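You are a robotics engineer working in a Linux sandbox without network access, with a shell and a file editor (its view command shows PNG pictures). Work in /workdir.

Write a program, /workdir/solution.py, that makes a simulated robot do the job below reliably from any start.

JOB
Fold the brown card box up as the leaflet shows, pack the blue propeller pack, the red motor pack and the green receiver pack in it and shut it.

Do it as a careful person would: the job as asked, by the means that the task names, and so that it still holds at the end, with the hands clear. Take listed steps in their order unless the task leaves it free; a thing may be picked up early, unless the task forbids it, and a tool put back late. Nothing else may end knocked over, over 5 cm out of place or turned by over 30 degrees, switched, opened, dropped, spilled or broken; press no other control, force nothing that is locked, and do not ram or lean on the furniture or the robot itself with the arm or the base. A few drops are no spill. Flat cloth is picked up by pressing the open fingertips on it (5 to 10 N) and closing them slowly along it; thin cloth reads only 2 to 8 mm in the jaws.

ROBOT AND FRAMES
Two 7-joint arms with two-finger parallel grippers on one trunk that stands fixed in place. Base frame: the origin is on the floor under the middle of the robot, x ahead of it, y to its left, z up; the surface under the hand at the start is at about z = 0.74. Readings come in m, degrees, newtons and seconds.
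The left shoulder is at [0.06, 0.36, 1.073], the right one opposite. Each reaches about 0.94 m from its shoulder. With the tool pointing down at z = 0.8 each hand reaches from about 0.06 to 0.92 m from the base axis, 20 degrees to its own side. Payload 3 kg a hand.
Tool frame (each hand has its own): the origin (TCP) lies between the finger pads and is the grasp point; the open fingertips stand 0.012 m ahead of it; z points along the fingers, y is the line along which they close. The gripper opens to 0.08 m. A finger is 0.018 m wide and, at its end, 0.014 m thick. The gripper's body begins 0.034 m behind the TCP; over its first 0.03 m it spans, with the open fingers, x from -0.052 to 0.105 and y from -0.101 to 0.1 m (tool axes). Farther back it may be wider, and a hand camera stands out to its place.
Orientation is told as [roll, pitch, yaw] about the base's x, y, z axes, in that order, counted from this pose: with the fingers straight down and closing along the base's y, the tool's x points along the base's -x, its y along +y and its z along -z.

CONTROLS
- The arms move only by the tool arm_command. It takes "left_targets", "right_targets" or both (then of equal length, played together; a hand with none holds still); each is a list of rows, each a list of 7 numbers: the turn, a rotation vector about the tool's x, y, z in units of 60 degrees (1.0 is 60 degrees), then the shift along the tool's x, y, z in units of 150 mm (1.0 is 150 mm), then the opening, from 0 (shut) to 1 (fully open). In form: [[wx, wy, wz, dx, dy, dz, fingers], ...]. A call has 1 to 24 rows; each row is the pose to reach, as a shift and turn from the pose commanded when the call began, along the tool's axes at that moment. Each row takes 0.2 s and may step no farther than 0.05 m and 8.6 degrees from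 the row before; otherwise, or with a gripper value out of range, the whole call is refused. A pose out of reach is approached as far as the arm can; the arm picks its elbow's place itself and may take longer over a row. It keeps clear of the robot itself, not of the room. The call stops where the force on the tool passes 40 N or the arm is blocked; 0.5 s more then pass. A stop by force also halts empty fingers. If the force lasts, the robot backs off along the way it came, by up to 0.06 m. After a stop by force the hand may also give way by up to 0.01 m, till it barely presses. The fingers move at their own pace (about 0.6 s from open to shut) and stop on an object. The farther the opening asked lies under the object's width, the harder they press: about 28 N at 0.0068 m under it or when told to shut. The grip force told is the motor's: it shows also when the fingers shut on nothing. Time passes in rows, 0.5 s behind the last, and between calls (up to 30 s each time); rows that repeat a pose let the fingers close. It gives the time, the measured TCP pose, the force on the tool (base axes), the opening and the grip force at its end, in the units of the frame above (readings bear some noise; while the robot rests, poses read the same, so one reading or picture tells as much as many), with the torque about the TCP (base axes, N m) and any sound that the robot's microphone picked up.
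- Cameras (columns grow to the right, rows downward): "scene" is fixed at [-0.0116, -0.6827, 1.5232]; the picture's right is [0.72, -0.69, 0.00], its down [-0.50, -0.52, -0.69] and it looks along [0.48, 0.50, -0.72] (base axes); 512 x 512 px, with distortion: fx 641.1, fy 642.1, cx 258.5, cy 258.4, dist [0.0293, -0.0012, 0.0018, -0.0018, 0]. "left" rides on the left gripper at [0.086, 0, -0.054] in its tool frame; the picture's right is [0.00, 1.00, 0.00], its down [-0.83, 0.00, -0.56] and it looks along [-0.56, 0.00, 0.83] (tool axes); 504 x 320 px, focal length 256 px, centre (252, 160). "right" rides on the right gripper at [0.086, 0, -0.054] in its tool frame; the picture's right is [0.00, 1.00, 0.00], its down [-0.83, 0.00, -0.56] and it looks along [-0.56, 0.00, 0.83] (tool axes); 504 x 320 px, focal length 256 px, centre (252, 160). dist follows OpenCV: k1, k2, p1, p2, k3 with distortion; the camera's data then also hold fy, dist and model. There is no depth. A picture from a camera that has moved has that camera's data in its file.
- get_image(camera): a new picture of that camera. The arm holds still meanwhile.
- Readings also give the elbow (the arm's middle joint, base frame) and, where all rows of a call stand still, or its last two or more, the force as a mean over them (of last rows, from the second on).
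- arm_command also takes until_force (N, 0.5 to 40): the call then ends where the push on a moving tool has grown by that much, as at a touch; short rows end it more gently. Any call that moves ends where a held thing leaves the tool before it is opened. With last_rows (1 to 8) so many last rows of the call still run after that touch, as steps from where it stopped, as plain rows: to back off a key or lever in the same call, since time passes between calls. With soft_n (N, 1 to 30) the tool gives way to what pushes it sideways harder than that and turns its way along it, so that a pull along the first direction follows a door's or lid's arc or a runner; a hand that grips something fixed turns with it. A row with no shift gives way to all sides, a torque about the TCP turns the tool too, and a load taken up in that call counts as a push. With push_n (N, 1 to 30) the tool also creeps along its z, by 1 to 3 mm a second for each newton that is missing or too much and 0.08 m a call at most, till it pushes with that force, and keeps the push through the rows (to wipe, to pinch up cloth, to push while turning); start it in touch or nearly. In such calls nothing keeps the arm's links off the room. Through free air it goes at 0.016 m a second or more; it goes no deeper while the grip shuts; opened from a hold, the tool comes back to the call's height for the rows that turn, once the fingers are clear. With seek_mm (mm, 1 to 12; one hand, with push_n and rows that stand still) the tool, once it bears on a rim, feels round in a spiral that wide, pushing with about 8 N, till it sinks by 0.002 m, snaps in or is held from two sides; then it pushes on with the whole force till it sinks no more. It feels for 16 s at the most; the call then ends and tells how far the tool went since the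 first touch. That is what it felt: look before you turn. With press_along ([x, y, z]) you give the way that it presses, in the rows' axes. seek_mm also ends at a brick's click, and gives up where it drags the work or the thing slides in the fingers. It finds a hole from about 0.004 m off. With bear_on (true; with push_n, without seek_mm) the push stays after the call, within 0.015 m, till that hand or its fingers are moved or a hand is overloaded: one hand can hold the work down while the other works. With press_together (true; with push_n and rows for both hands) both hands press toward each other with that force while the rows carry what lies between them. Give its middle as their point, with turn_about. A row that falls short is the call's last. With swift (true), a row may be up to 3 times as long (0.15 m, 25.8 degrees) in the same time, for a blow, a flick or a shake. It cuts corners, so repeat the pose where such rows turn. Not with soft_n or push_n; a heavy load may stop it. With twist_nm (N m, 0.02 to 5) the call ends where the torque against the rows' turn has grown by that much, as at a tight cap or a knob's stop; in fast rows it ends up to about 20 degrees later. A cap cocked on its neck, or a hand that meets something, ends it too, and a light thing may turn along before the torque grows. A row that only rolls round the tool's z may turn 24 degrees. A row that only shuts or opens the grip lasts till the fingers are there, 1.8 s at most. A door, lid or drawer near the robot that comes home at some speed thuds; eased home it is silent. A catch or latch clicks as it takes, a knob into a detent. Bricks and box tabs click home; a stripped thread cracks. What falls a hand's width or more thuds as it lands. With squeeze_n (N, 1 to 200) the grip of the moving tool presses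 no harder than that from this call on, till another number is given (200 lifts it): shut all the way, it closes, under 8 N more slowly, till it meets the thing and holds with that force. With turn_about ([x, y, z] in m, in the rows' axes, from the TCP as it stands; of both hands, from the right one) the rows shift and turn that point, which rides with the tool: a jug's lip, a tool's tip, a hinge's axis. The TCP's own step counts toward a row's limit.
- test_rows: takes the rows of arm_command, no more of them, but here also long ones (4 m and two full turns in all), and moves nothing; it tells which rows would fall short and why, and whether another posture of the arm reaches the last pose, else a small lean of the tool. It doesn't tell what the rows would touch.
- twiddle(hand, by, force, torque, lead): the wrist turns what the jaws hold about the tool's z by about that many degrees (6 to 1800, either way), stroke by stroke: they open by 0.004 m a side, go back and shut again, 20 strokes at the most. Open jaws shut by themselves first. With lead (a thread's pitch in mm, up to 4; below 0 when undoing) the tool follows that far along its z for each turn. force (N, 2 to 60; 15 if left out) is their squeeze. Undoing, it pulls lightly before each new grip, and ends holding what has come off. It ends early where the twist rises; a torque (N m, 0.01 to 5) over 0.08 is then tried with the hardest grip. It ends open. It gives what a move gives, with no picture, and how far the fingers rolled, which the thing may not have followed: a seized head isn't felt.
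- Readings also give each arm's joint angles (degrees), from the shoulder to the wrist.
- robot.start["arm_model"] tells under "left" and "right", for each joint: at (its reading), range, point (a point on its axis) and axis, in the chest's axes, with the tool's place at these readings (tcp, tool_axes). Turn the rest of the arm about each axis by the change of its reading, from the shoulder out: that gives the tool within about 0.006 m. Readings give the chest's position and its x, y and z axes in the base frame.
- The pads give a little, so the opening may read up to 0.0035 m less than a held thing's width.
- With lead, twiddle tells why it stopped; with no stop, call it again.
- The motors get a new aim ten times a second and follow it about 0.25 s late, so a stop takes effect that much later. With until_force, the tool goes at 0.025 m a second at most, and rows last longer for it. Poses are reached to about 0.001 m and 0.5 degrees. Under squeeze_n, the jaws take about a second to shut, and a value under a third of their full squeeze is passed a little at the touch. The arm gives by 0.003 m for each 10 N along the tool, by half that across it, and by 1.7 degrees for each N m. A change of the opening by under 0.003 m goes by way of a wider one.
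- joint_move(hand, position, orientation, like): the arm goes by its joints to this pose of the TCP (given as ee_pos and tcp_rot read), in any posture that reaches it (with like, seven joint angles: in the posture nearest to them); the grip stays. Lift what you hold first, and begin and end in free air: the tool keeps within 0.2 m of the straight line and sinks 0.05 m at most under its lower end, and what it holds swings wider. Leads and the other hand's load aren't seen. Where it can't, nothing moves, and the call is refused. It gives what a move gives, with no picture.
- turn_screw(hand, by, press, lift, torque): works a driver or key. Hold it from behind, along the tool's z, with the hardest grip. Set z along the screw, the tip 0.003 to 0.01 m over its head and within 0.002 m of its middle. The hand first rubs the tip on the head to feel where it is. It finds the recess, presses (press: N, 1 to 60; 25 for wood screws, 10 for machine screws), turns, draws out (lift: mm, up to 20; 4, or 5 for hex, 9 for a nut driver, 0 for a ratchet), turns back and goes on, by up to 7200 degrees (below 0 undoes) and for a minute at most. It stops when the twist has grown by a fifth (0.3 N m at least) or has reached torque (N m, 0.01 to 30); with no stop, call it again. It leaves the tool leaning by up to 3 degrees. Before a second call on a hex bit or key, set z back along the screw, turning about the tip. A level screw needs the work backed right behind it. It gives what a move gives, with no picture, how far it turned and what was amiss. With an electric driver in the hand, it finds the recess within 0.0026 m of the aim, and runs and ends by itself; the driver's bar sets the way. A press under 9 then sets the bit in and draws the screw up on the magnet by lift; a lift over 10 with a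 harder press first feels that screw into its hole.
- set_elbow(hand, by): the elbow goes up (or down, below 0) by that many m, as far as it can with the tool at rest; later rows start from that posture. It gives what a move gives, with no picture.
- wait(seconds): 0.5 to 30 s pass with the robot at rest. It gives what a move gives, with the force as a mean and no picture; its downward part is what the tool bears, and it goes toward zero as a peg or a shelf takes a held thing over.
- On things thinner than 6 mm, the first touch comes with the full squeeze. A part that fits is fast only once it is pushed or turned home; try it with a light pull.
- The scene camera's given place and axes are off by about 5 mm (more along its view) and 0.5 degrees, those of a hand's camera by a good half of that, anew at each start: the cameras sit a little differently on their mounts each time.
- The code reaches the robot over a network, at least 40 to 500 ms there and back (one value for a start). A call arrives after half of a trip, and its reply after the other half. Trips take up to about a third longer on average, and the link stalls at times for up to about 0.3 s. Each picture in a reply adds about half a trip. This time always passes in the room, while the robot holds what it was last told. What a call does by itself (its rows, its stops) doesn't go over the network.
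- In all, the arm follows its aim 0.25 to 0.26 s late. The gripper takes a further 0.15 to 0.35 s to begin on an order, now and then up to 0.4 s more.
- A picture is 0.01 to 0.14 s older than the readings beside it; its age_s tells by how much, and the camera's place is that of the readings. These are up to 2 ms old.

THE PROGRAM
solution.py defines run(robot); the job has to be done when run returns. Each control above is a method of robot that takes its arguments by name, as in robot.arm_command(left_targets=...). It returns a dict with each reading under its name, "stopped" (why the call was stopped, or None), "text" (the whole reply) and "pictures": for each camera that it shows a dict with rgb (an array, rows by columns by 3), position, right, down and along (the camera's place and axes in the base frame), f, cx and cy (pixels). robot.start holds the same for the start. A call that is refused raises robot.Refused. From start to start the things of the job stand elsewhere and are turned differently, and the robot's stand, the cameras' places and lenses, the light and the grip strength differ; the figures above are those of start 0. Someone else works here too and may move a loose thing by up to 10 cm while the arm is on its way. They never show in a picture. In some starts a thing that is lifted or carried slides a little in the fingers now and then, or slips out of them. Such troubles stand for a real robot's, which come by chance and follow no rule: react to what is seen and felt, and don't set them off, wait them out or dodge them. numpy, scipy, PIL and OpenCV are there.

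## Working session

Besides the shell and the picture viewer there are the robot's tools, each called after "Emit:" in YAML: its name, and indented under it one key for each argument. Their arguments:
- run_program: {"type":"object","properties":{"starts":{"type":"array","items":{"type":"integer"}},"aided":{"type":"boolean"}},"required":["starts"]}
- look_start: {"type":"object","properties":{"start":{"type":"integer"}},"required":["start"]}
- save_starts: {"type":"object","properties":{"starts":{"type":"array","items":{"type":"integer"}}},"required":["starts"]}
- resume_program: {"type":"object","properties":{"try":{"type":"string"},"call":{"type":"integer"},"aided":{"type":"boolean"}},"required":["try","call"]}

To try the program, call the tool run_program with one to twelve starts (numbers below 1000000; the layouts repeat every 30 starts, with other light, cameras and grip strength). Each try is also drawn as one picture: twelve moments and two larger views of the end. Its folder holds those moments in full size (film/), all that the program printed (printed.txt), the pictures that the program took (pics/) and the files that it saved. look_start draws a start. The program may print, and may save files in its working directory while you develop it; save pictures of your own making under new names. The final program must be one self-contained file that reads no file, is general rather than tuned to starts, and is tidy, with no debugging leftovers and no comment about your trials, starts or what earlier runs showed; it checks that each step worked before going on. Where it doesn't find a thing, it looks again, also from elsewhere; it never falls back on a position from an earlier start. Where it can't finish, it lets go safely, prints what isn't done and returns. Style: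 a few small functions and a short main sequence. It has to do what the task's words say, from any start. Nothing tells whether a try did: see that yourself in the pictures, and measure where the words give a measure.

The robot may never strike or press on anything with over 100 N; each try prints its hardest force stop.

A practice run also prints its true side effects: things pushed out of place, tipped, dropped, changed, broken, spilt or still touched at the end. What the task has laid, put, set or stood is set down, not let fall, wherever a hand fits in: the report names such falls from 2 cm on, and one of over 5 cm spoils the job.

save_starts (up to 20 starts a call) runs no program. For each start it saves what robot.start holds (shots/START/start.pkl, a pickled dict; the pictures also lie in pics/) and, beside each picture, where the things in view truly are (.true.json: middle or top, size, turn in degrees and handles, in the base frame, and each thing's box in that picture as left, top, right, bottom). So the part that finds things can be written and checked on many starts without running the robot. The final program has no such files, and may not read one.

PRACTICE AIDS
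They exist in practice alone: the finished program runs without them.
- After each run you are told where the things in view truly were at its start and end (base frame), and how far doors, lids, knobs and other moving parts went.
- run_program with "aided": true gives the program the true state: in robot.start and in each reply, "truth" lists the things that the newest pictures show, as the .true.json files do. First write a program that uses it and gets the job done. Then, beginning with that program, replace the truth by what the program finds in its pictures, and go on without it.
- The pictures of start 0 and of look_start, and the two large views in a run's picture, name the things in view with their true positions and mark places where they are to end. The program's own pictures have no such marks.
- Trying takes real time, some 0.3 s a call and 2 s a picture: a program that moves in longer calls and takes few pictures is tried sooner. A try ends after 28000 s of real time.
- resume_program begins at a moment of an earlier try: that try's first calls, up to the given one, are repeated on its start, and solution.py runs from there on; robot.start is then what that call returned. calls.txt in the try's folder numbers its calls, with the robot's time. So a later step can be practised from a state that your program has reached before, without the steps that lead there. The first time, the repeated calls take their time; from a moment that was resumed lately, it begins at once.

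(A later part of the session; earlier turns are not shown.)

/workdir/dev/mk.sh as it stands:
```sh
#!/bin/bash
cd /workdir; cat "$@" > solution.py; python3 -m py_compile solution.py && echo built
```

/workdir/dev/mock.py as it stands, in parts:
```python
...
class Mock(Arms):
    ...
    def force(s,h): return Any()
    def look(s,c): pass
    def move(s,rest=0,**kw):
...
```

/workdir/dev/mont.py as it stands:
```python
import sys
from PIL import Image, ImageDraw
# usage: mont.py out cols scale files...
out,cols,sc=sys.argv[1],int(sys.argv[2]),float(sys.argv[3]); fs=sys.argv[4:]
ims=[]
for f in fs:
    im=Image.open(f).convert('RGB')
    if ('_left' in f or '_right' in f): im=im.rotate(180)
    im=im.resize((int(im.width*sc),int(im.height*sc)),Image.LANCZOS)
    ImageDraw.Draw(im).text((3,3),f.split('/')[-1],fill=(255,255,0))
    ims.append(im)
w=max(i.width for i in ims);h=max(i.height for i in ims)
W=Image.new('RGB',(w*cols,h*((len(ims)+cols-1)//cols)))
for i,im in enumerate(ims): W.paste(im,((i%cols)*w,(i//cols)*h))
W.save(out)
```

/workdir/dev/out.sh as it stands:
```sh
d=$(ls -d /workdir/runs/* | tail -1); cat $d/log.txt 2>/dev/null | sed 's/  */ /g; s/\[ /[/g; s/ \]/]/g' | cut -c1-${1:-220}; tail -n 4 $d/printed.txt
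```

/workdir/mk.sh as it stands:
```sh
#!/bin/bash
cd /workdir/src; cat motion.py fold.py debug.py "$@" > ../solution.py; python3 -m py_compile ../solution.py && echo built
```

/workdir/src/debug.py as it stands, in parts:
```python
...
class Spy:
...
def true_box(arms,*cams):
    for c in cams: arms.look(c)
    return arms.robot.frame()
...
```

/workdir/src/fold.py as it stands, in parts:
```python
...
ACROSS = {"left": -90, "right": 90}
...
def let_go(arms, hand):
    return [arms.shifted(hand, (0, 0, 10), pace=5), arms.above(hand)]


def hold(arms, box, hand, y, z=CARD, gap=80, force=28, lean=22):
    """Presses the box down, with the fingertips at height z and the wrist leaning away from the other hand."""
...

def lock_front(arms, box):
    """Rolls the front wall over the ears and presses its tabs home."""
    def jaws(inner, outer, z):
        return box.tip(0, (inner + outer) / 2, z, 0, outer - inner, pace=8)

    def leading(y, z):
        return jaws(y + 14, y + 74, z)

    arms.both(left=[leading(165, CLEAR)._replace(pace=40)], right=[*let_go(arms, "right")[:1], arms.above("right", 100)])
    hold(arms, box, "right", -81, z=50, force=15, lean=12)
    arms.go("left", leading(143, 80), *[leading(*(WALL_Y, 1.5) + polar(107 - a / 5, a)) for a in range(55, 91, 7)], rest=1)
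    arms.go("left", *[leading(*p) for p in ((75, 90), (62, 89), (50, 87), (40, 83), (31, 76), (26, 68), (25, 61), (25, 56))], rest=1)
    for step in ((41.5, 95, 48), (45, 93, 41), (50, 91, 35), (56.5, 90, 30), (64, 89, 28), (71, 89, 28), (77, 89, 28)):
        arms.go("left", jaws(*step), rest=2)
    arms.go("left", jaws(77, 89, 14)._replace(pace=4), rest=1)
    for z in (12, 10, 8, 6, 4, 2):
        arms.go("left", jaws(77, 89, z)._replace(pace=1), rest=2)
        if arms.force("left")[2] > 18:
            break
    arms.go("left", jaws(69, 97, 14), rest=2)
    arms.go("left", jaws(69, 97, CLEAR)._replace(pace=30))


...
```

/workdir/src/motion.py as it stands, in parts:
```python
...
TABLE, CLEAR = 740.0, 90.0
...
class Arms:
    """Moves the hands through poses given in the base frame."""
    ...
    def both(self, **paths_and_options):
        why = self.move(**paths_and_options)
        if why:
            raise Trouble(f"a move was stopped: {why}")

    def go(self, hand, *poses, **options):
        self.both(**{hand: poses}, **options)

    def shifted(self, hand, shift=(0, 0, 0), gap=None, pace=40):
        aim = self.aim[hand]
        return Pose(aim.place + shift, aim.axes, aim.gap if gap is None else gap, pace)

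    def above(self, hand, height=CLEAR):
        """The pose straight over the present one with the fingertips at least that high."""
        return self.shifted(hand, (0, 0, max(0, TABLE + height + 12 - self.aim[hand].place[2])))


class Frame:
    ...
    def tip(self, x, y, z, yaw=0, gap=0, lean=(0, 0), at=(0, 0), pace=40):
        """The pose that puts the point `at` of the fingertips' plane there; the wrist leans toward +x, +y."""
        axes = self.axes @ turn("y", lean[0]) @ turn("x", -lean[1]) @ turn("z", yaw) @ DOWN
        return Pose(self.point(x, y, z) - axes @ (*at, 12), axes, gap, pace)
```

Emit:
resume_program:
  try: "059_start5"
  call: 57
  aided: true

```text
start 5: the program crashed; ended at 220 s after 30 calls; force stops 1, the hardest at 41 N; side effects: spares box front is still touched; spares box inner is still touched; spares box right back ear is still touched; spares box left back ear is still touched; picture: runs/063_start5/film.png
truly, at the start (base frame, m): brown card box middle [0.473, -0.14, 0.741], turned 179.0 degrees; blue propeller pack middle [0.391, 0.129, 0.749], turned -26.0 degrees; brown card box inside top [0.473, -0.141, 0.743], turned 179.0 degrees; red motor pack middle [0.551, 0.09, 0.75], turned -56.0 degrees; green receiver pack middle [0.579, 0.172, 0.748], turned -29.0 degrees; box leaflet middle [0.699, -0.17, 0.873], turned -90.0 degrees; brown card box left side middle [0.57, -0.14, 0.741], turned to -0.0 degrees (shut 90.0, open 0.0); brown card box left back ear middle [0.569, -0.252, 0.741], turned to 0.0 degrees (shut 90.0, open 0.0); brown card box back wall middle [0.472, -0.252, 0.741], turned to -0.0 degrees (shut 90.0, open 0.0); brown card box left front ear middle [0.571, -0.028,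 0.741], turned to -0.0 degrees (shut 90.0, open 0.0); brown card box left lid wing middle [0.558, -0.363, 0.741], turned to 0.0 degrees (shut 90.0, open 0.0); brown card box front wall middle [0.474, -0.027, 0.741], turned to -0.0 degrees (shut 90.0, open 0.0); brown card box lid middle [0.471, -0.359, 0.741], turned to 0.0 degrees (shut 90.0, open 0.0); brown card box right side middle [0.376, -0.139, 0.741], turned to -0.0 degrees (shut 90.0, open 0.0); brown card box right back ear middle [0.375, -0.25, 0.741], turned to 0.0 degrees (shut 90.0, open 0.0); brown card box wall top middle [0.474, 0.002, 0.741], turned to -0.0 degrees (shut 90.0, open 0.0)
truly, at the end (base frame, m): brown card box middle [0.419, -0.14, 0.741], turned 178.0 degrees; blue propeller pack middle [0.391, 0.129, 0.749], turned -26.0 degrees; brown card box inside top [0.418, -0.142, 0.743], turned 178.0 degrees; red motor pack middle [0.551, 0.09, 0.75], turned -56.0 degrees; green receiver pack middle [0.579, 0.172, 0.748], turned -29.0 degrees; brown card box wall top middle [0.422, -0.054, 0.79], turned to 144.1 degrees (shut 90.0, open 0.0); brown card box front wall middle [0.422, -0.053, 0.767], turned to 87.3 degrees (shut 90.0, open 0.0); brown card box inner wall middle [0.421, -0.07, 0.766], turned to 5.1 degrees (shut 90.0, open 0.0); brown card box left back ear middle [0.474, -0.225, 0.777], turned to 92.4 degrees (shut 90.0, open 0.0); brown card box right back ear middle [0.359, -0.22, 0.776], turned to 92.8 degrees (shut 90.0, open 0.0); brown card box back wall middle [0.414, -0.253, 0.741], turned to 0.1 degrees (shut 90.0, open 0.0); brown card box right front ear middle [0.345, -0.083, 0.768], turned to 166.3 degrees (shut 90.0, open 0.0); brown card box left front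 ear middle [0.497, -0.088, 0.768], turned to 165.2 degrees (shut 90.0, open 0.0); brown card box right side middle [0.337, -0.137, 0.765], turned to 65.7 degrees (shut 90.0, open 0.0); brown card box left side middle [0.502, -0.144, 0.764], turned to 62.0 degrees (shut 90.0, open 0.0); brown card box lid middle [0.41, -0.36, 0.742], turned to -0.1 degrees (shut 90.0, open 0.0)
truly, parts that move: brown card box left side turns from 90 (shut) to 0 (open) degrees: -0 at the start, -0 to 64.5 on the way, 62 at the end; brown card box left back ear turns from 90 (shut) to 0 (open) degrees: 0 at the start, 0 to 93.3 on the way, 92.4 at the end; brown card box back wall turns from 90 (shut) to 0 (open) degrees: -0 at the start, -0 to 0.5 on the way, 0.1 at the end; brown card box left front ear turns from 90 (shut) to 0 (open) degrees: -0 at the start, -0 to 166.8 on the way, 165.2 at the end; brown card box left lid wing turns from 90 (shut) to 0 (open) degrees: 0 at the start, 0 to 0.3 on the way, 0.3 at the end; brown card box front wall turns from 90 (shut) to 0 (open) degrees: -0 at the start, -0.4 to 105.8 on the way, 87.3 at the end; brown card box lid turns from 90 (shut) to 0 (open) degrees: 0 at the start, -0.6 to 0 on the way, -0.1 at the end; brown card box right side turns from 90 (shut) to 0 (open) degrees: -0 at the start, -0 to 66.4 on the way, 65.7 at the end
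Traceback (most recent call last):
  File "solution.py", line 393, in run
    lock_front(arms,box)
    ~~~~~~~~~~^^^^^^^^^^
  File "solution.py", line 292, in lock_front
    arms.go("left", jaws(77, 89, z)._replace(pace=1), rest=2)
    ~~~~~~~^^^^^^^^^^^^^^^^^^^^^^^^^^^^^^^^^^^^^^^^^^^^^^^^^^
  File "solution.py", line 96, in go
    self.both(**{hand: poses}, **options)
    ~~~~~~~~~^^^^^^^^^^^^^^^^^^^^^^^^^^^^
  File "solution.py", line 93, in both
    raise Trouble(f"a move was stopped: {why}")
<run_path>.Trouble: a move was stopped: stopped in row 2 (left hand): the force on the tool passed its limit at 41 N (the readings are from after the stop); the commanded pose is now the measured one
```

```bash
cd /workdir; bash dev/out.sh 200
```

```text
[1] true_box:367 look left lbe=93 lfe=95 rfe=95 ls=64 rbe=94
[2] true_box:367 look right lbe=93 lfe=95 rfe=95 ls=64 rbe=94
frame [417.4 -139.4 740.] -2.3
[3] raise_front:268 L[-1.1 176.4 89.5] g80.0/0 F[1 1 0] R[74.6 -98. 109.5] g56.2/0 F[0 -1 0] b[0 0 0]0 lbe=93 lfe=95 rfe=95 ls=64 rbe=94 
[4] hold:152 R[0.2 -33.6 4.2] g79.9/0 F[-5 0 25] b[0 0 -1]0 lbe=93 lfe=95 rfe=95 ls=64 rbe=94 rs=62 
[5] hold:153 R[0.3 -33.6 4.1] g79.9/0 F[-8 -1 29] b[0 0 -1]0 lbe=93 lfe=95 rfe=95 ls=64 rbe=94 rs=62 
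[6] crack:185 L[-0.3 209.6 6.1] g0.1/26 F[0 0 0] rF[-7 0 28] b[0 0 -1]0 lbe=93 lfe=95 rfe=95 ls=64 rbe=94 rs=62 
[7] crack:188 L[0.3 202.2 1.5] g0.1/27 F[-1 4 0] rF[-6 -2 28] b[1 0 -1]0 lbe=93 lfe=95 rfe=95 ls=64 rbe=94 rs=62 
[8] crack:193 L[0.3 202.1 0.2] g0.1/26 F[0 5 1] rF[-6 0 28] b[1 0 -1]0 lbe=93 lfe=95 rfe=95 ls=64 rbe=94 rs=62 
[9] crack:193 L[0.3 201.9 0.2] g0.1/26 F[0 9 1] rF[-5 -1 28] b[1 -1 -1]0 lbe=93 lfe=95 rfe=95 ls=64 rbe=94 rs=62 
[10] crack:194 L[0.5 181.9 43.5] g0.1/27 F[0 9 7] rF[-5 0 29] b[1 -1 -1]0 iw=25 wt=28 lbe=93 lfe=95 rfe=95 ls=64 rbe=94 rs=62 
[11] crack:195 L[-0.5 212. 11.3] g0.1/26 F[0 0 0] rF[-4 -2 28] b[1 -1 -1]0 iw=8 wt=10 lbe=93 lfe=95 rfe=95 ls=64 rbe=94 rs=62 
[12] raise_front:271 L[-0.5 153.8 65.7] g0.1/26 F[1 2 0] rF[-5 -2 28] b[1 -1 -1]0 iw=20 wt=29 lbe=93 fw=27 lfe=95 rfe=95 ls=64 rbe=94 rs=62 
[13] raise_front:272 L[0. 59.4 77.3] g0.1/26 F[0 0 3] rF[-4 -2 28] b[1 -1 -1]0 iw=17 wt=24 lbe=93 fw=97 lfe=112 rfe=112 ls=64 rbe=94 rs=63 
[14] raise_front:273 L[1.4 184.6 90.4] g0.1/27 F[-1 -1 0] rF[-3 -3 27] b[1 -1 -1]0 iw=10 wt=13 lbe=93 fw=48 lfe=95 rfe=96 ls=64 rbe=93 rs=62 
[15] true_box:367 look left iw=10 wt=13 lbe=93 fw=48 lfe=95 rfe=96 ls=64 rbe=93 rs=62
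[16] true_box:367 look scene iw=10 wt=13 lbe=93 fw=48 lfe=95 rfe=96 ls=64 rbe=93 rs=62
frame [418.2 -140.1 740.] -2.2
[17] lock_front:284 L[-0.2 210.3 90.] g60.7/0 F[1 1 0] R[-1.1 -32.5 99.2] g80.1/0 F[1 -1 0] b[0 0 0]0 iw=10 wt=13 lbe=93 fw=48 lfe=95 rfe=96 ls=64 rbe=93 rs=62 
[18] hold:152 R[2.6 -81.3 61.6] g77.7/0 F[-5 1 36] b[0 0 0]0 iw=10 wt=13 lbe=92 fw=48 lfe=95 rfe=96 ls=63 rbe=93 rs=66 
[19] hold:153 R[2.4 -81.4 61.8] g77.9/0 F[-4 0 29] b[0 0 0]0 iw=10 wt=13 lbe=92 fw=48 lfe=95 rfe=96 ls=63 rbe=92 rs=66 
[20] lock_front:286 L[-0.2 131.9 90.9] g60.5/0 F[1 1 1] rF[-4 0 29] b[0 0 0]0 iw=11 wt=16 lbe=92 fw=79 lfe=95 rfe=96 ls=63 rbe=93 rs=66 
[21] lock_front:287 L[0.1 68. 59.2] g60.9/0 F[1 -2 3] rF[-4 1 28] b[0 0 0]0 iw=24 wt=44 lbe=92 fw=106 lfe=146 rfe=147 ls=64 rbe=93 rs=66 
[22] lock_front:289 L[-0.2 66. 52.6] g54.4/2 F[0 -3 7] rF[-3 0 28] b[0 0 0]0 iw=26 wt=54 lbe=92 fw=105 lfe=154 rfe=155 ls=64 rbe=93 rs=66 
[23] lock_front:289 L[-0.1 67.6 44.1] g48.5/1 F[0 -2 3] rF[-3 0 26] b[0 0 0]0 iw=24 wt=75 lbe=92 fw=101 lfe=162 rfe=163 ls=64 rbe=93 rs=66 
[24] lock_front:289 L[-0.2 70. 37.3] g41.6/0 F[0 -1 3] rF[-2 0 25] b[0 0 0]0 iw=22 wt=93 lbe=92 fw=97 lfe=165 rfe=166 ls=64 rbe=93 rs=66 
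[25] lock_front:289 L[-0.1 72.7 32.4] g33.8/0 F[1 -1 3] rF[-2 0 25] b[0 0 0]0 iw=22 wt=107 lbe=92 fw=92 lfe=166 rfe=166 ls=64 rbe=93 rs=66 
[26] lock_front:289 L[-0. 75.3 30.3] g25.0/2 F[-1 0 4] rF[-3 0 25] b[0 0 0]0 iw=21 wt=118 lbe=92 fw=90 lfe=167 rfe=167 ls=64 rbe=93 rs=66 
[27] lock_front:289 L[-0. 79.3 29.8] g18.9/4 F[1 -1 4] rF[-2 0 25] b[0 0 0]0 iw=18 wt=132 lbe=92 fw=89 lfe=166 rfe=167 ls=64 rbe=93 rs=66 
[28] lock_front:289 L[-0. 80.9 30.] g17.7/31 F[1 -2 4] rF[-2 0 25] b[0 0 0]0 iw=8 wt=142 lbe=92 fw=88 lfe=166 rfe=166 ls=64 rbe=93 rs=66 
[29] lock_front:290 L[0.1 80.9 29.9] g17.6/31 F[-9 7 35] rF[0 0 24] b[0 0 0]0 iw=7 wt=142 lbe=92 fw=88 lfe=166 rfe=166 ls=64 rbe=93 rs=66 
[30] lock_front:292 L[0.9 80.6 30.4] g16.9/28 F[2 2 4] rF[0 -1 7] b[1 0 0]0 iw=5 wt=144 lbe=92 fw=87 lfe=165 rfe=166 ls=62 rbe=93 rs=66 ['stops so far: 1, the hardest at 41 N', 'stopped in row 2 (left
    ~~~~~~~~~^^^^^^^^^^^^^^^^^^^^^^^^^^^^
  File "solution.py", line 93, in both
    raise Trouble(f"a move was stopped: {why}")
<run_path>.Trouble: a move was stopped: stopped in row 2 (left hand): the force on the tool passed its limit at 41 N (the readings are from after the stop); the commanded pose is now the measured one
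```

```bash
cd /workdir; python3 - <<'E'
s=open('src/fold.py').read()
s=s.replace('''def lock_front(arms, box):''','''def stand_sides(arms, box):
    """Holds both side walls upright: the right fingertips press the back ears down and draw them inward."""
    def tips(z, gap, pace=4):
        return box.tip(0, -81, z, ACROSS["right"], gap, (0, -12), pace=pace)

    arms.go("right", *let_go(arms, "right")[:1], arms.above("right", 100), tips(100, 80, 40), tips(68, 80, 12))
    arms.go("right", *map(tips, np.linspace(63, 45, 13), np.linspace(80, 26, 13)), rest=3)


def lock_front(arms, box):''')
s=s.replace('''    arms.both(left=[leading(165, CLEAR)._replace(pace=40)], right=[*let_go(arms, "right")[:1], arms.above("right", 100)])
    hold(arms, box, "right", -81, z=50, force=15, lean=12)
''','''    arms.go("left", leading(165, CLEAR)._replace(pace=40))
    stand_sides(arms, box)
''')
open('src/fold.py','w').write(s)
E
cat > src/t2.py <<'E'
def run(robot):
    arms=Arms(Spy(robot)); box = true_box(arms, "left", "right")
    arms.aim['left']=arms.aim['left']._replace(gap=0)
    lock_front(arms,box)
    arms.look('left'); arms.look('scene')
E
./mk.sh t2.py
```

```text
built
```

Emit:
resume_program:
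  try: "063_start5"
  call: 71
  aided: true

```text
start 5: the program ran to its end; ended at 225 s after 20 calls; force stops 0; side effects: spares box right back ear is still touched; spares box left back ear is still touched; picture: runs/064_start5/film.png
truly, at the start (base frame, m): brown card box middle [0.473, -0.14, 0.741], turned 179.0 degrees; blue propeller pack middle [0.391, 0.129, 0.749], turned -26.0 degrees; brown card box inside top [0.473, -0.141, 0.743], turned 179.0 degrees; red motor pack middle [0.551, 0.09, 0.75], turned -56.0 degrees; green receiver pack middle [0.579, 0.172, 0.748], turned -29.0 degrees; box leaflet middle [0.699, -0.17, 0.873], turned -90.0 degrees; brown card box left side middle [0.57, -0.14, 0.741], turned to -0.0 degrees (shut 90.0, open 0.0); brown card box left back ear middle [0.569, -0.252, 0.741], turned to 0.0 degrees (shut 90.0, open 0.0); brown card box back wall middle [0.472, -0.252, 0.741], turned to -0.0 degrees (shut 90.0, open 0.0); brown card box left front ear middle [0.571, -0.028, 0.741], turned to -0.0 degrees (shut 90.0, open 0.0); brown card box left lid wing middle [0.558, -0.363, 0.741], turned to 0.0 degrees (shut 90.0, open 0.0); brown card box front wall middle [0.474, -0.027, 0.741], turned to -0.0 degrees (shut 90.0, open 0.0); brown card box lid middle [0.471, -0.359, 0.741], turned to 0.0 degrees (shut 90.0, open 0.0); brown card box right side middle [0.376, -0.139, 0.741], turned to -0.0 degrees (shut 90.0, open 0.0); brown card box right back ear middle [0.375, -0.25, 0.741], turned to 0.0 degrees (shut 90.0, open 0.0); brown card box wall top middle [0.474, 0.002, 0.741], turned to -0.0 degrees (shut 90.0, open 0.0)
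truly, at the end (base frame, m): brown card box middle [0.419, -0.14, 0.741], turned 178.0 degrees; blue propeller pack middle [0.391, 0.129, 0.749], turned -26.0 degrees; brown card box inside top [0.419, -0.141, 0.743], turned 178.0 degrees; red motor pack middle [0.551, 0.09, 0.75], turned -56.0 degrees; green receiver pack middle [0.579, 0.172, 0.748], turned -29.0 degrees; brown card box wall top middle [0.422, -0.056, 0.793], turned to 79.7 degrees (shut 90.0, open 0.0); brown card box left back ear middle [0.458, -0.223, 0.766], turned to 92.7 degrees (shut 90.0, open 0.0); brown card box right back ear middle [0.374, -0.219, 0.766], turned to 93.6 degrees (shut 90.0, open 0.0); brown card box back wall middle [0.415, -0.252, 0.741], turned to 0.3 degrees (shut 90.0, open 0.0); brown card box inner wall middle [0.421, -0.079, 0.779], turned to 47.7 degrees (shut 90.0, open 0.0); brown card box front wall middle [0.422, -0.053, 0.767], turned to 89.2 degrees (shut 90.0, open 0.0); brown card box right front ear middle [0.381, -0.055, 0.766], turned to 90.8 degrees (shut 90.0, open 0.0); brown card box left front ear middle [0.464, -0.059, 0.766], turned to 90.8 degrees (shut 90.0, open 0.0); brown card box left side middle [0.49, -0.143, 0.767], turned to 91.6 degrees (shut 90.0, open 0.0); brown card box right side middle [0.348, -0.137, 0.767], turned to 91.5 degrees (shut 90.0, open 0.0); brown card box lid middle [0.41, -0.359, 0.742], turned to -0.3 degrees (shut 90.0, open 0.0)
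truly, parts that move: brown card box left side turns from 90 (shut) to 0 (open) degrees: -0 at the start, -0 to 92 on the way, 91.6 at the end; brown card box left back ear turns from 90 (shut) to 0 (open) degrees: 0 at the start, 0 to 93.9 on the way, 92.7 at the end; brown card box back wall turns from 90 (shut) to 0 (open) degrees: -0 at the start, -0 to 0.6 on the way, 0.3 at the end; brown card box left front ear turns from 90 (shut) to 0 (open) degrees: -0 at the start, -0 to 110.6 on the way, 90.8 at the end; brown card box left lid wing turns from 90 (shut) to 0 (open) degrees: 0 at the start, 0 to 0.3 on the way, 0.3 at the end; brown card box front wall turns from 90 (shut) to 0 (open) degrees: -0 at the start, -0.4 to 95.5 on the way, 89.2 at the end; brown card box lid turns from 90 (shut) to 0 (open) degrees: 0 at the start, -0.7 to 0 on the way, -0.3 at the end; brown card box right side turns from 90 (shut) to 0 (open) degrees: -0 at the start, -0 to 92 on the way, 91.5 at the end
```

```bash
cd /workdir; bash dev/out.sh 200
```

```text
[1] true_box:376 look left iw=8 lbe=93 rbe=93 wt=15 ls=64 rs=63 fw=47 lfe=95 rfe=96
[2] true_box:376 look right iw=8 lbe=93 rbe=93 wt=15 ls=64 rs=63 fw=47
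frame [418.4 -139.9 740.] -2.3
[3] lock_front:293 L[-1.4 208.6 90.] g60.5/0 F[0 0 1] rF[-4 -1 27] b[0 0 0]0 iw=8 lbe=93 rbe=93 wt=15 ls=64 rs=62 fw=47 
[4] stand_sides:281 R[-0. -81. 62.] g79.4/0 F[0 0 13] b[0 0 0]0 iw=8 lbe=94 rbe=94 wt=15 ls=64 rs=64 fw=47 
[5] stand_sides:282 R[0.4 -82. 44.3] g25.9/1 F[-4 0 27] b[0 0 0]0 iw=8 lbe=92 rbe=93 wt=15 ls=92 rs=92 fw=47 
[6] lock_front:295 L[-1.3 130.2 90.4] g60.5/0 F[0 1 0] rF[-3 1 28] b[0 0 0]0 iw=10 lbe=92 rbe=93 wt=19 ls=92 rs=92 fw=79 
[7] lock_front:296 L[-0.6 68.5 57.4] g60.5/0 F[2 0 2] rF[-4 -1 28] b[0 0 0]0 iw=23 lbe=92 rbe=93 wt=66 ls=92 rs=92 fw=90 
[8] lock_front:298 L[-1.1 68.7 48.8] g53.5/1 F[1 0 4] rF[-3 -1 28] b[0 0 0]0 iw=26 lbe=92 rbe=93 wt=76 ls=92 rs=92 fw=88 
[9] lock_front:298 L[-1. 68.9 42.] g48.3/0 F[0 0 4] rF[-3 0 28] b[0 0 0]0 iw=34 lbe=92 rbe=93 wt=78 ls=92 rs=92 fw=88 
[10] lock_front:298 L[-1.6 70. 35.8] g41.3/0 F[1 -1 3] rF[-3 0 28] b[0 0 0]0 iw=44 lbe=92 rbe=93 wt=79 ls=92 rs=92 fw=88 
[11] lock_front:298 L[-1. 72.7 30.9] g33.8/0 F[-1 -1 3] rF[-3 0 28] b[0 0 0]0 iw=55 lbe=92 rbe=93 wt=82 ls=92 rs=92 fw=89 
[12] lock_front:298 L[-1.3 75.4 29.1] g25.0/2 F[1 -3 2] rF[-3 0 28] b[1 0 0]0 iw=65 lbe=92 rbe=93 wt=83 ls=92 rs=92 fw=90 
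[13] lock_front:298 L[-1.4 79.1 28.] g18.7/2 F[0 -3 1] rF[-3 0 28] b[1 0 0]0 iw=77 lbe=92 rbe=93 wt=84 ls=92 rs=92 fw=90 
[14] lock_front:298 L[-1.1 80.5 28.] g16.3/18 F[-1 -7 1] rF[-3 0 28] b[1 0 0]0 iw=83 lbe=92 rbe=93 wt=83 ls=92 rs=92 fw=89 
[15] lock_front:299 L[-0.5 80.5 25.5] g16.2/20 F[-5 4 27] rF[-2 -1 27] b[1 0 0]0 iw=84 lbe=92 rbe=93 wt=82 ls=92 rs=92 fw=89 
[16] lock_front:301 L[-0.1 80.2 24.2] g16.5/20 F[-4 3 29] rF[-1 0 26] b[1 0 0]0 iw=85 lbe=92 rbe=93 wt=81 ls=92 rs=92 fw=89 
[17] lock_front:304 L[-1.4 81.6 13.2] g28.7/0 F[0 -1 4] rF[-2 0 27] b[1 0 0]0 iw=82 lbe=92 rbe=93 wt=82 ls=92 rs=92 fw=89 
[18] lock_front:305 L[-2.1 83.7 88.1] g28.3/0 F[0 0 0] rF[-2 2 26] b[1 0 0]0 iw=50 lbe=93 rbe=94 wt=82 ls=92 rs=92 fw=89 
[19] run:401 look left iw=48 lbe=93 rbe=94 wt=81 ls=92 rs=92 fw=89 rfe=91
[20] run:401 look scene iw=48 lbe=93 rbe=94 wt=80 ls=92 rs=92 fw=89 rfe=91
```

```bash
cd /workdir; cat > src/t4.py <<'E'
def run(robot):
    arms=Arms(Spy(robot)); box = true_box(arms, "left", "right")
    def jaws(inner, outer, z,p=8): return box.tip(0, (inner + outer) / 2, z, 0, outer - inner, pace=p)
    for s in ((58,90,26),(56,90,13),(62,89,13),(67,89,13),(72,89,13),(77,89,13),(81,87,13)):
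        arms.move(left=[jaws(*s)],rest=3)
    arms.look('left')
    for z in (11,9,7,5):
        arms.move(left=[jaws(78,88,z,1)],rest=2)
        if arms.force('left')[2]>24: break
    arms.move(left=[jaws(69,97,14)],rest=3)
    arms.move(left=[jaws(69,97,90,30)],rest=3)
    arms.look('left')
E
./mk.sh t4.py
```

```text
built
```

Emit:
resume_program:
  try: "064_start5"
  call: 82
  aided: true

```text
start 5: the program ran to its end; ended at 244 s after 17 calls; force stops 0; side effects: spares box right back ear is still touched; spares box left back ear is still touched; picture: runs/065_start5/film.png
truly, at the start (base frame, m): brown card box middle [0.473, -0.14, 0.741], turned 179.0 degrees; blue propeller pack middle [0.391, 0.129, 0.749], turned -26.0 degrees; brown card box inside top [0.473, -0.141, 0.743], turned 179.0 degrees; red motor pack middle [0.551, 0.09, 0.75], turned -56.0 degrees; green receiver pack middle [0.579, 0.172, 0.748], turned -29.0 degrees; box leaflet middle [0.699, -0.17, 0.873], turned -90.0 degrees; brown card box left side middle [0.57, -0.14, 0.741], turned to -0.0 degrees (shut 90.0, open 0.0); brown card box left back ear middle [0.569, -0.252, 0.741], turned to 0.0 degrees (shut 90.0, open 0.0); brown card box back wall middle [0.472, -0.252, 0.741], turned to -0.0 degrees (shut 90.0, open 0.0); brown card box left front ear middle [0.571, -0.028, 0.741], turned to -0.0 degrees (shut 90.0, open 0.0); brown card box left lid wing middle [0.558, -0.363, 0.741], turned to 0.0 degrees (shut 90.0, open 0.0); brown card box front wall middle [0.474, -0.027, 0.741], turned to -0.0 degrees (shut 90.0, open 0.0); brown card box lid middle [0.471, -0.359, 0.741], turned to 0.0 degrees (shut 90.0, open 0.0); brown card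 box right side middle [0.376, -0.139, 0.741], turned to -0.0 degrees (shut 90.0, open 0.0); brown card box right back ear middle [0.375, -0.25, 0.741], turned to 0.0 degrees (shut 90.0, open 0.0); brown card box wall top middle [0.474, 0.002, 0.741], turned to -0.0 degrees (shut 90.0, open 0.0)
truly, at the end (base frame, m): brown card box middle [0.419, -0.14, 0.741], turned 178.0 degrees; blue propeller pack middle [0.391, 0.129, 0.749], turned -26.0 degrees; brown card box inside top [0.419, -0.141, 0.743], turned 178.0 degrees; red motor pack middle [0.551, 0.09, 0.75], turned -56.0 degrees; green receiver pack middle [0.579, 0.172, 0.748], turned -29.0 degrees; brown card box wall top middle [0.422, -0.056, 0.794], turned to 69.9 degrees (shut 90.0, open 0.0); brown card box left back ear middle [0.459, -0.224, 0.766], turned to 91.1 degrees (shut 90.0, open 0.0); brown card box right back ear middle [0.374, -0.22, 0.767], turned to 92.5 degrees (shut 90.0, open 0.0); brown card box back wall middle [0.416, -0.252, 0.741], turned to 0.0 degrees (shut 90.0, open 0.0); brown card box inner wall middle [0.422, -0.061, 0.77], turned to 107.5 degrees (shut 90.0, open 0.0); brown card box front wall middle [0.422, -0.053, 0.767], turned to 89.7 degrees (shut 90.0, open 0.0); brown card box right front ear middle [0.379, -0.055, 0.767], turned to 89.6 degrees (shut 90.0, open 0.0); brown card box left side middle [0.49, -0.142, 0.767], turned to 91.2 degrees (shut 90.0, open 0.0); brown card box right side middle [0.348, -0.138, 0.767], turned to 89.8 degrees (shut 90.0, open 0.0); brown card box lid middle [0.413, -0.359, 0.741], turned to -0.0 degrees (shut 90.0, open 0.0); brown card box left lid wing middle [0.499, -0.365, 0.742], turned to 0.3 degrees (shut 90.0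, open 0.0)
truly, parts that move: brown card box left side turns from 90 (shut) to 0 (open) degrees: -0 at the start, -0 to 92 on the way, 91.2 at the end; brown card box left back ear turns from 90 (shut) to 0 (open) degrees: 0 at the start, 0 to 96 on the way, 91.1 at the end; brown card box back wall turns from 90 (shut) to 0 (open) degrees: -0 at the start, -0 to 0.5 on the way, 0 at the end; brown card box left front ear turns from 90 (shut) to 0 (open) degrees: -0 at the start, -0 to 95.3 on the way, 89.6 at the end; brown card box left lid wing turns from 90 (shut) to 0 (open) degrees: 0 at the start, 0 to 0.3 on the way, 0.3 at the end; brown card box front wall turns from 90 (shut) to 0 (open) degrees: -0 at the start, -0 to 90.1 on the way, 89.7 at the end; brown card box lid turns from 90 (shut) to 0 (open) degrees: 0 at the start, -0.5 to 0 on the way, -0 at the end; brown card box right side turns from 90 (shut) to 0 (open) degrees: -0 at the start, -0 to 92 on the way, 89.8 at the end
```

```bash
cd /workdir; bash dev/out.sh 200
```

```text
[1] true_box:376 look left iw=55 wt=81 fw=88 rfe=94 lfe=94 lbe=92 rbe=94 rs=92 ls=92
[2] true_box:376 look right iw=55 wt=81 fw=88 rfe=94 lfe=94 lbe=92 rbe=94 rs=92 ls=92
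frame [418.2 -140.4 740.] -2.1
[3] run:401 L[-0.6 74.8 26.9] g31.5/1 F[-1 -1 5] rF[-2 -1 29] b[0 0 -1]0 iw=60 wt=84 fw=87 rfe=90 lfe=90 lbe=92 rbe=94 rs=91 ls=91 ['stopped in row 3 (left hand): the held thing left the tool; the com
[4] run:401 L[0.9 72. 13.1] g33.8/1 F[0 -1 1] rF[-1 0 7] b[0 -2 -1]0 iw=55 wt=96 fw=89 rfe=90 lfe=90 lbe=96 rbe=97 rs=91 ls=91 
[5] run:401 L[0.7 74.2 13.2] g27.0/1 F[-1 -2 1] rF[-1 0 7] b[0 -2 -1]0 iw=61 wt=97 fw=89 rfe=90 lfe=90 lbe=96 rbe=97 rs=91 ls=91 
[6] run:401 L[0.5 76.1 13.4] g24.0/10 F[1 -3 1] rF[-1 1 7] b[1 -1 -1]0 iw=64 wt=96 fw=89 rfe=90 lfe=90 lbe=94 rbe=96 rs=91 ls=91 
[7] run:401 L[0.7 79.5 14.4] g18.7/9 F[0 -1 4] rF[0 0 7] b[1 0 -1]0 iw=87 wt=80 fw=89 rfe=90 lfe=90 lbe=93 rbe=94 rs=91 ls=91 
[8] run:401 L[1. 82.9 14.1] g14.8/0 F[0 1 6] rF[1 1 8] b[1 0 -1]0 iw=109 wt=70 fw=90 rfe=90 lfe=90 lbe=92 rbe=93 rs=90 ls=91 ['stopped in row 4 (left hand): the held thing left the tool; the commanded
[9] run:401 L[-0.1 84.2 14.] g9.2/22 F[1 -2 0] rF[0 0 3] b[1 0 -1]1 iw=109 wt=71 fw=90 rfe=90 lfe=90 lbe=91 rbe=93 rs=90 ls=91 
[10] run:402 look left iw=109 wt=71 fw=90 rfe=90 lfe=90 lbe=91 rbe=93 rs=90 ls=91
[11] run:404 L[-0.6 83.4 12.2] g9.3/11 F[0 1 0] rF[0 0 3] b[1 0 -1]1 iw=110 wt=70 fw=90 rfe=90 lfe=90 lbe=92 rbe=93 rs=90 ls=91 
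[12] run:404 L[0.2 83.2 11.1] g11.1/6 F[-1 1 3] rF[0 0 4] b[1 0 -1]0 iw=108 wt=70 fw=90 rfe=90 lfe=90 lbe=91 rbe=92 rs=90 ls=91 
[13] run:404 L[0.5 83.5 10.1] g11.1/6 F[-1 2 7] rF[0 0 4] b[1 0 -1]0 iw=108 wt=70 fw=90 rfe=90 lfe=90 lbe=91 rbe=92 rs=90 ls=91 
[14] run:404 L[0.6 83.5 10.] g11.1/6 F[-1 4 12] rF[0 0 3] b[1 0 -1]0 iw=108 wt=70 fw=90 rfe=90 lfe=90 lbe=91 rbe=92 rs=90 ls=91 
[15] run:406 L[0.3 82.7 15.] g27.9/0 F[0 0 0] rF[0 0 4] b[1 0 -1]0 iw=108 wt=70 fw=90 rfe=90 lfe=90 lbe=91 rbe=92 rs=90 ls=91 
[16] run:407 L[-1.2 83.1 89.3] g27.9/0 F[0 0 0] rF[0 0 4] b[1 0 -1]0 iw=108 wt=70 fw=90 rfe=90 lfe=90 lbe=91 rbe=92 rs=90 ls=91 
[17] run:408 look left iw=108 wt=70 fw=90 rfe=90 lfe=90 lbe=91 rbe=92 rs=90 ls=91
```

```bash
cd /workdir; grep -n "heard\|left the tool" runs/065_start5/log.txt | cut -c1-20,200-500; ls runs/065_start5/pics; python3 dev/mont.py /tmp/m.png 2 1.5 runs/065_start5/pics/*left.png runs/065_start5/pics/*right.png
```

```text
4:[3] run:401 L[-0.6he commanded pose is now the measured one']
9:[8] run:401 L[ 1. mmanded pose is now the measured one']
119_left.json
119_left.png
120_right.json
120_right.png
129_left.json
129_left.png
137_left.json
137_left.png
```

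View /tmp/m.png

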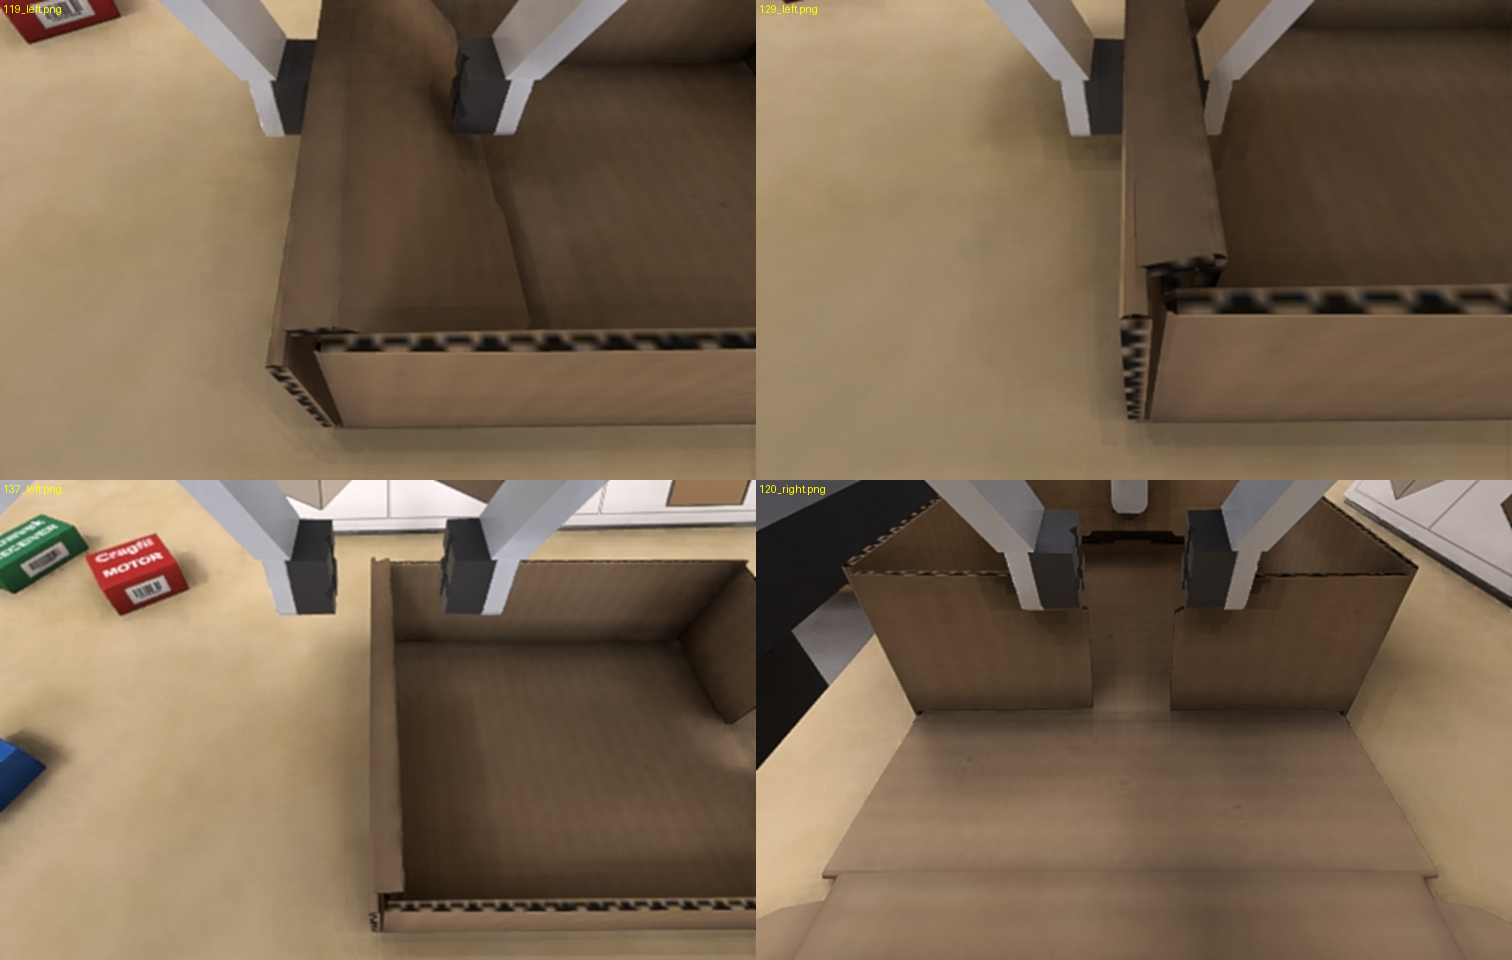

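```bash
cd /workdir; grep -l "click" runs/*/printed.txt runs/*/log.txt; f=$(grep -l "click" runs/*/printed.txt | head -3); for x in $f; do echo $x; grep -B7 -A6 "click" $x | cut -c1-260; done
```

```text
runs/038_start0/printed.txt
runs/038_start0/printed.txt
[46] in (64.5, 26, 22, 89) 0.0333 L [ 2.8 76.5 40.7] [-1.7 13.9 20. ] R [   1.8 -101.    41.1] [ -0.9 -16.8  13.4] box [ 1. -0.  1.] -178.0 0 rbe=65 iw=42 wt=90 fw=87 rfe=90 lfe=90 rs=92 lbe=61 ls=92 
[47] in (69, 27, 22, 88) 0.0281 L [ 2.5 79.6 37.7] [ 0.1 12.4 13.8] R [   2.  -101.    41.3] [ -1.2 -16.5  14.2] box [1. 1. 1.] -178.0 0 rbe=65 iw=56 wt=89 fw=88 rfe=90 lfe=90 rs=92 lbe=60 ls=92 
[48] in (78, 30, 22, 88, 0) 0.0199 L [ 1.7 84.  36.4] [0.  6.8 8.6] R [  1.9 -99.7  41.7] [ -0.8 -11.7  14. ] box [2. 2. 1.] -178.0 0 rbe=65 iw=66 wt=94 fw=90 rfe=90 lfe=90 rs=92 lbe=60 ls=92 
[49] in (78, 30, 22, 88, 0) 0.0198 L [ 1.6 84.1 36.4] [-0.1  7.   8.8] R [  2.  -99.7  41.7] [ -0.5 -11.3  13.8] box [2. 2. 1.] -178.0 0 rbe=64 iw=67 wt=93 fw=90 rfe=90 lfe=90 rs=92 lbe=60 ls=92 
[50] in (78, 30, 16, 88, 0) 0.0166 L [ 1.2 84.  37.1] [ 0.   4.7 12.9] R [  2.3 -97.9  41.9] [ 0.6 -5.1 13.1] box [2. 3. 1.] -178.0 0 rbe=66 iw=84 wt=80 fw=90 rfe=90 lfe=90 rs=92 lbe=62 ls=91 
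[51] in (78, 29, 10, 88, 0) 0.0113 L [ 1.6 85.  37.8] [-2.  11.2 20.5] R [  2.3 -97.7  41.9] [ 0.6 -5.  14.5] box [2. 2. 1.] -178.0 0 rbe=67 iw=106 wt=69 fw=91 rfe=91 lfe=91 rs=92 lbe=62 ls=91 
[52] in (78, 27, 0, 88, 0) 0.009 L [ 1.9 84.3 36.4] [-3.3 13.4 24.6] R [  2.3 -97.8  41.9] [ 0.9 -5.  14.4] box [2. 2. 1.] -178.0 0 rbe=67 iw=107 wt=73 fw=90 rfe=90 lfe=90 rs=92 lbe=62 ls=91 
[53] seat L [ 2.  84.  35.7] [-3.5 14.1 26.3] R [  2.3 -97.9  41.9] [ 1.  -5.2 13.6] box [2. 2. 1.] -178.0 0 rbe=67 iw=101 wt=80 fw=90 rfe=90 lfe=90 rs=92 lbe=62 ls=91 ['heard: click, click']
[55] open L [-0.8 80.9 25.1] [-0.8  3.5  6.7] R [  2.2 -98.   42. ] [ 0.2 -4.9 13.8] box [2. 2. 2.] -178.0 0 rbe=67 iw=99 wt=80 fw=90 rfe=90 lfe=90 rs=92 lbe=62 ls=91 
[57] up L [ -0.6  84.5 119.2] [-0.3  0.1 -0.6] R [  2.3 -98.1  42. ] [ 1.  -4.8 12.8] box [1. 2. 2.] -178.0 1 rbe=66 iw=99 wt=80 fw=90 rfe=90 lfe=90 rs=92 lbe=62 ls=91 
[61] end L [ -0.5  84.5 119.1] [ 0.   0.1 -0. ] R [  1.3 -97.2 138.4] [-0.1  0.3  0. ] box [-2.  6.  1.] -177.0 0 rbe=63 iw=99 wt=80 fw=90 rs=92 lbe=58 ls=91 
```

```bash
cd /workdir; cat > src/t4.py <<'E'
def run(robot):
    arms=Arms(Spy(robot)); box = true_box(arms, "left", "right")
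    arms.aim['left']=arms.aim['left']._replace(gap=5)
    for k in range(9):
        arms.move(left=[arms.shifted('left',(0,0,-1.5),pace=1)],rest=2)
        if arms.force('left')[2]>31: break
    arms.look('left')
    arms.move(left=[arms.shifted('left',(0,0,0),gap=28)],rest=3)
    arms.move(left=[arms.above('left')],rest=3)
    arms.look('left')
E
./mk.sh t4.py
```

```text
built
```

Emit:
resume_program:
  try: "065_start5"
  call: 91
  aided: true

```text
start 5: the program ran to its end; ended at 254 s after 15 calls; force stops 0; side effects: spares box right back ear is still touched; spares box left back ear is still touched; picture: runs/066_start5/film.png
truly, at the start (base frame, m): brown card box middle [0.473, -0.14, 0.741], turned 179.0 degrees; blue propeller pack middle [0.391, 0.129, 0.749], turned -26.0 degrees; brown card box inside top [0.473, -0.141, 0.743], turned 179.0 degrees; red motor pack middle [0.551, 0.09, 0.75], turned -56.0 degrees; green receiver pack middle [0.579, 0.172, 0.748], turned -29.0 degrees; box leaflet middle [0.699, -0.17, 0.873], turned -90.0 degrees; brown card box left side middle [0.57, -0.14, 0.741], turned to -0.0 degrees (shut 90.0, open 0.0); brown card box left back ear middle [0.569, -0.252, 0.741], turned to 0.0 degrees (shut 90.0, open 0.0); brown card box back wall middle [0.472, -0.252, 0.741], turned to -0.0 degrees (shut 90.0, open 0.0); brown card box left front ear middle [0.571, -0.028, 0.741], turned to -0.0 degrees (shut 90.0, open 0.0); brown card box left lid wing middle [0.558, -0.363, 0.741], turned to 0.0 degrees (shut 90.0, open 0.0); brown card box front wall middle [0.474, -0.027, 0.741], turned to -0.0 degrees (shut 90.0, open 0.0); brown card box lid middle [0.471, -0.359, 0.741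], turned to 0.0 degrees (shut 90.0, open 0.0); brown card box right side middle [0.376, -0.139, 0.741], turned to -0.0 degrees (shut 90.0, open 0.0); brown card box right back ear middle [0.375, -0.25, 0.741], turned to 0.0 degrees (shut 90.0, open 0.0); brown card box wall top middle [0.474, 0.002, 0.741], turned to -0.0 degrees (shut 90.0, open 0.0)
truly, at the end (base frame, m): brown card box middle [0.419, -0.142, 0.741], turned 178.0 degrees; blue propeller pack middle [0.391, 0.129, 0.749], turned -26.0 degrees; brown card box inside top [0.419, -0.143, 0.743], turned 178.0 degrees; red motor pack middle [0.551, 0.09, 0.75], turned -56.0 degrees; green receiver pack middle [0.579, 0.172, 0.748], turned -29.0 degrees; brown card box wall top middle [0.421, -0.058, 0.793], turned to 81.0 degrees (shut 90.0, open 0.0); brown card box left back ear middle [0.459, -0.224, 0.766], turned to 95.2 degrees (shut 90.0, open 0.0); brown card box right back ear middle [0.373, -0.22, 0.767], turned to 97.6 degrees (shut 90.0, open 0.0); brown card box back wall middle [0.416, -0.254, 0.741], turned to 0.0 degrees (shut 90.0, open 0.0); brown card box inner wall middle [0.421, -0.062, 0.768], turned to 98.1 degrees (shut 90.0, open 0.0); brown card box front wall middle [0.421, -0.055, 0.767], turned to 89.5 degrees (shut 90.0, open 0.0); brown card box right front ear middle [0.379, -0.057, 0.767], turned to 89.6 degrees (shut 90.0, open 0.0); brown card box left side middle [0.49, -0.144, 0.767], turned to 91.2 degrees (shut 90.0, open 0.0); brown card box right side middle [0.347, -0.14, 0.767], turned to 89.8 degrees (shut 90.0, open 0.0); brown card box lid middle [0.412, -0.361, 0.741], turned to -0.0 degrees (shut 90.0, open 0.0); brown card box left lid wing middle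 [0.499, -0.367, 0.742], turned to 0.3 degrees (shut 90.0, open 0.0)
truly, parts that move: brown card box left side turns from 90 (shut) to 0 (open) degrees: -0 at the start, -0 to 91.6 on the way, 91.2 at the end; brown card box left back ear turns from 90 (shut) to 0 (open) degrees: 0 at the start, 0 to 96 on the way, 95.2 at the end; brown card box back wall turns from 90 (shut) to 0 (open) degrees: -0 at the start, -0 to 0.5 on the way, 0 at the end; brown card box left front ear turns from 90 (shut) to 0 (open) degrees: -0 at the start, -0 to 93.5 on the way, 89.6 at the end; brown card box left lid wing turns from 90 (shut) to 0 (open) degrees: 0 at the start, 0 to 0.3 on the way, 0.3 at the end; brown card box front wall turns from 90 (shut) to 0 (open) degrees: -0 at the start, -0 to 90.3 on the way, 89.5 at the end; brown card box lid turns from 90 (shut) to 0 (open) degrees: 0 at the start, -0.5 to 0 on the way, -0 at the end; brown card box right side turns from 90 (shut) to 0 (open) degrees: -0 at the start, -0 to 91.6 on the way, 89.8 at the end
```

```bash
cd /workdir; bash dev/out.sh 200
```

```text
[1] true_box:376 look left fw=90 iw=110 wt=71 lfe=90 rfe=90 lbe=94 rbe=96 ls=91 rs=90
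[2] true_box:376 look right fw=90 iw=110 wt=71 rfe=90 lbe=94 rbe=96 ls=91 rs=90
frame [418.6 -141.1 740.] -1.6
[3] run:401 L[0.4 83.4 14.6] g9.1/22 F[-1 1 5] rF[0 0 3] b[0 0 0]-0 fw=90 iw=110 wt=71 rfe=90 lbe=94 rbe=96 ls=91 rs=90 
[4] run:401 L[0.4 83.4 14.6] g9.1/22 F[-1 2 8] rF[0 0 3] b[0 0 0]-0 fw=90 iw=109 wt=71 rfe=90 lbe=94 rbe=96 ls=91 rs=90 
[5] run:401 L[0.5 83.4 14.6] g9.1/22 F[-2 1 14] rF[0 0 3] b[0 0 0]-0 fw=90 iw=109 wt=71 rfe=90 lbe=94 rbe=96 ls=91 rs=90 
[6] run:401 L[0.5 83.3 14.5] g9.1/22 F[-4 4 17] rF[0 0 3] b[0 0 0]-0 fw=90 iw=109 wt=72 rfe=90 lbe=94 rbe=96 ls=91 rs=90 
[7] run:401 L[0.6 83.2 14.3] g9.2/22 F[-5 5 20] rF[0 0 3] b[0 0 0]-0 fw=90 iw=107 wt=73 rfe=90 lbe=94 rbe=96 ls=91 rs=90 
[8] run:401 L[0.6 83.1 13.4] g9.2/23 F[-5 6 23] rF[1 0 3] b[0 0 0]-0 fw=90 iw=100 wt=80 rfe=90 lbe=94 rbe=96 ls=91 rs=90 ['heard: click, click']
[9] run:401 L[0.7 83. 13.4] g9.2/23 F[-7 6 25] rF[0 0 3] b[0 0 0]-0 fw=90 iw=100 wt=80 rfe=90 lbe=94 rbe=96 ls=91 rs=90 
[10] run:401 L[1.5 82.4 10.4] g9.2/20 F[-4 6 22] rF[0 0 3] b[0 -1 0]-0 fw=90 iw=99 wt=81 rfe=90 lbe=96 rbe=98 ls=91 rs=90 
[11] run:401 L[1.6 82.4 10.1] g9.2/20 F[-3 4 22] b[0 -1 0]-0 fw=90 iw=99 wt=81 rfe=90 lbe=96 rbe=98 ls=91 rs=90 
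[12] run:403 look left fw=90 iw=99 wt=81 rfe=90 lbe=96 rbe=98 ls=91 rs=90
[13] run:404 L[1.7 82.7 10.1] g28.5/0 F[0 0 0] rF[-1 0 3] b[0 -1 0]-0 fw=90 iw=98 wt=81 rfe=90 lbe=95 rbe=98 ls=91 rs=90 
[14] run:405 L[0.5 83.6 81.] g28.5/0 F[0 1 1] rF[-1 0 3] b[0 -1 0]-0 fw=90 iw=98 wt=81 rfe=90 lbe=95 rbe=98 ls=91 rs=90 
[15] run:406 look left fw=90 iw=98 wt=81 rfe=90 lbe=95 rbe=98 ls=91 rs=90
```

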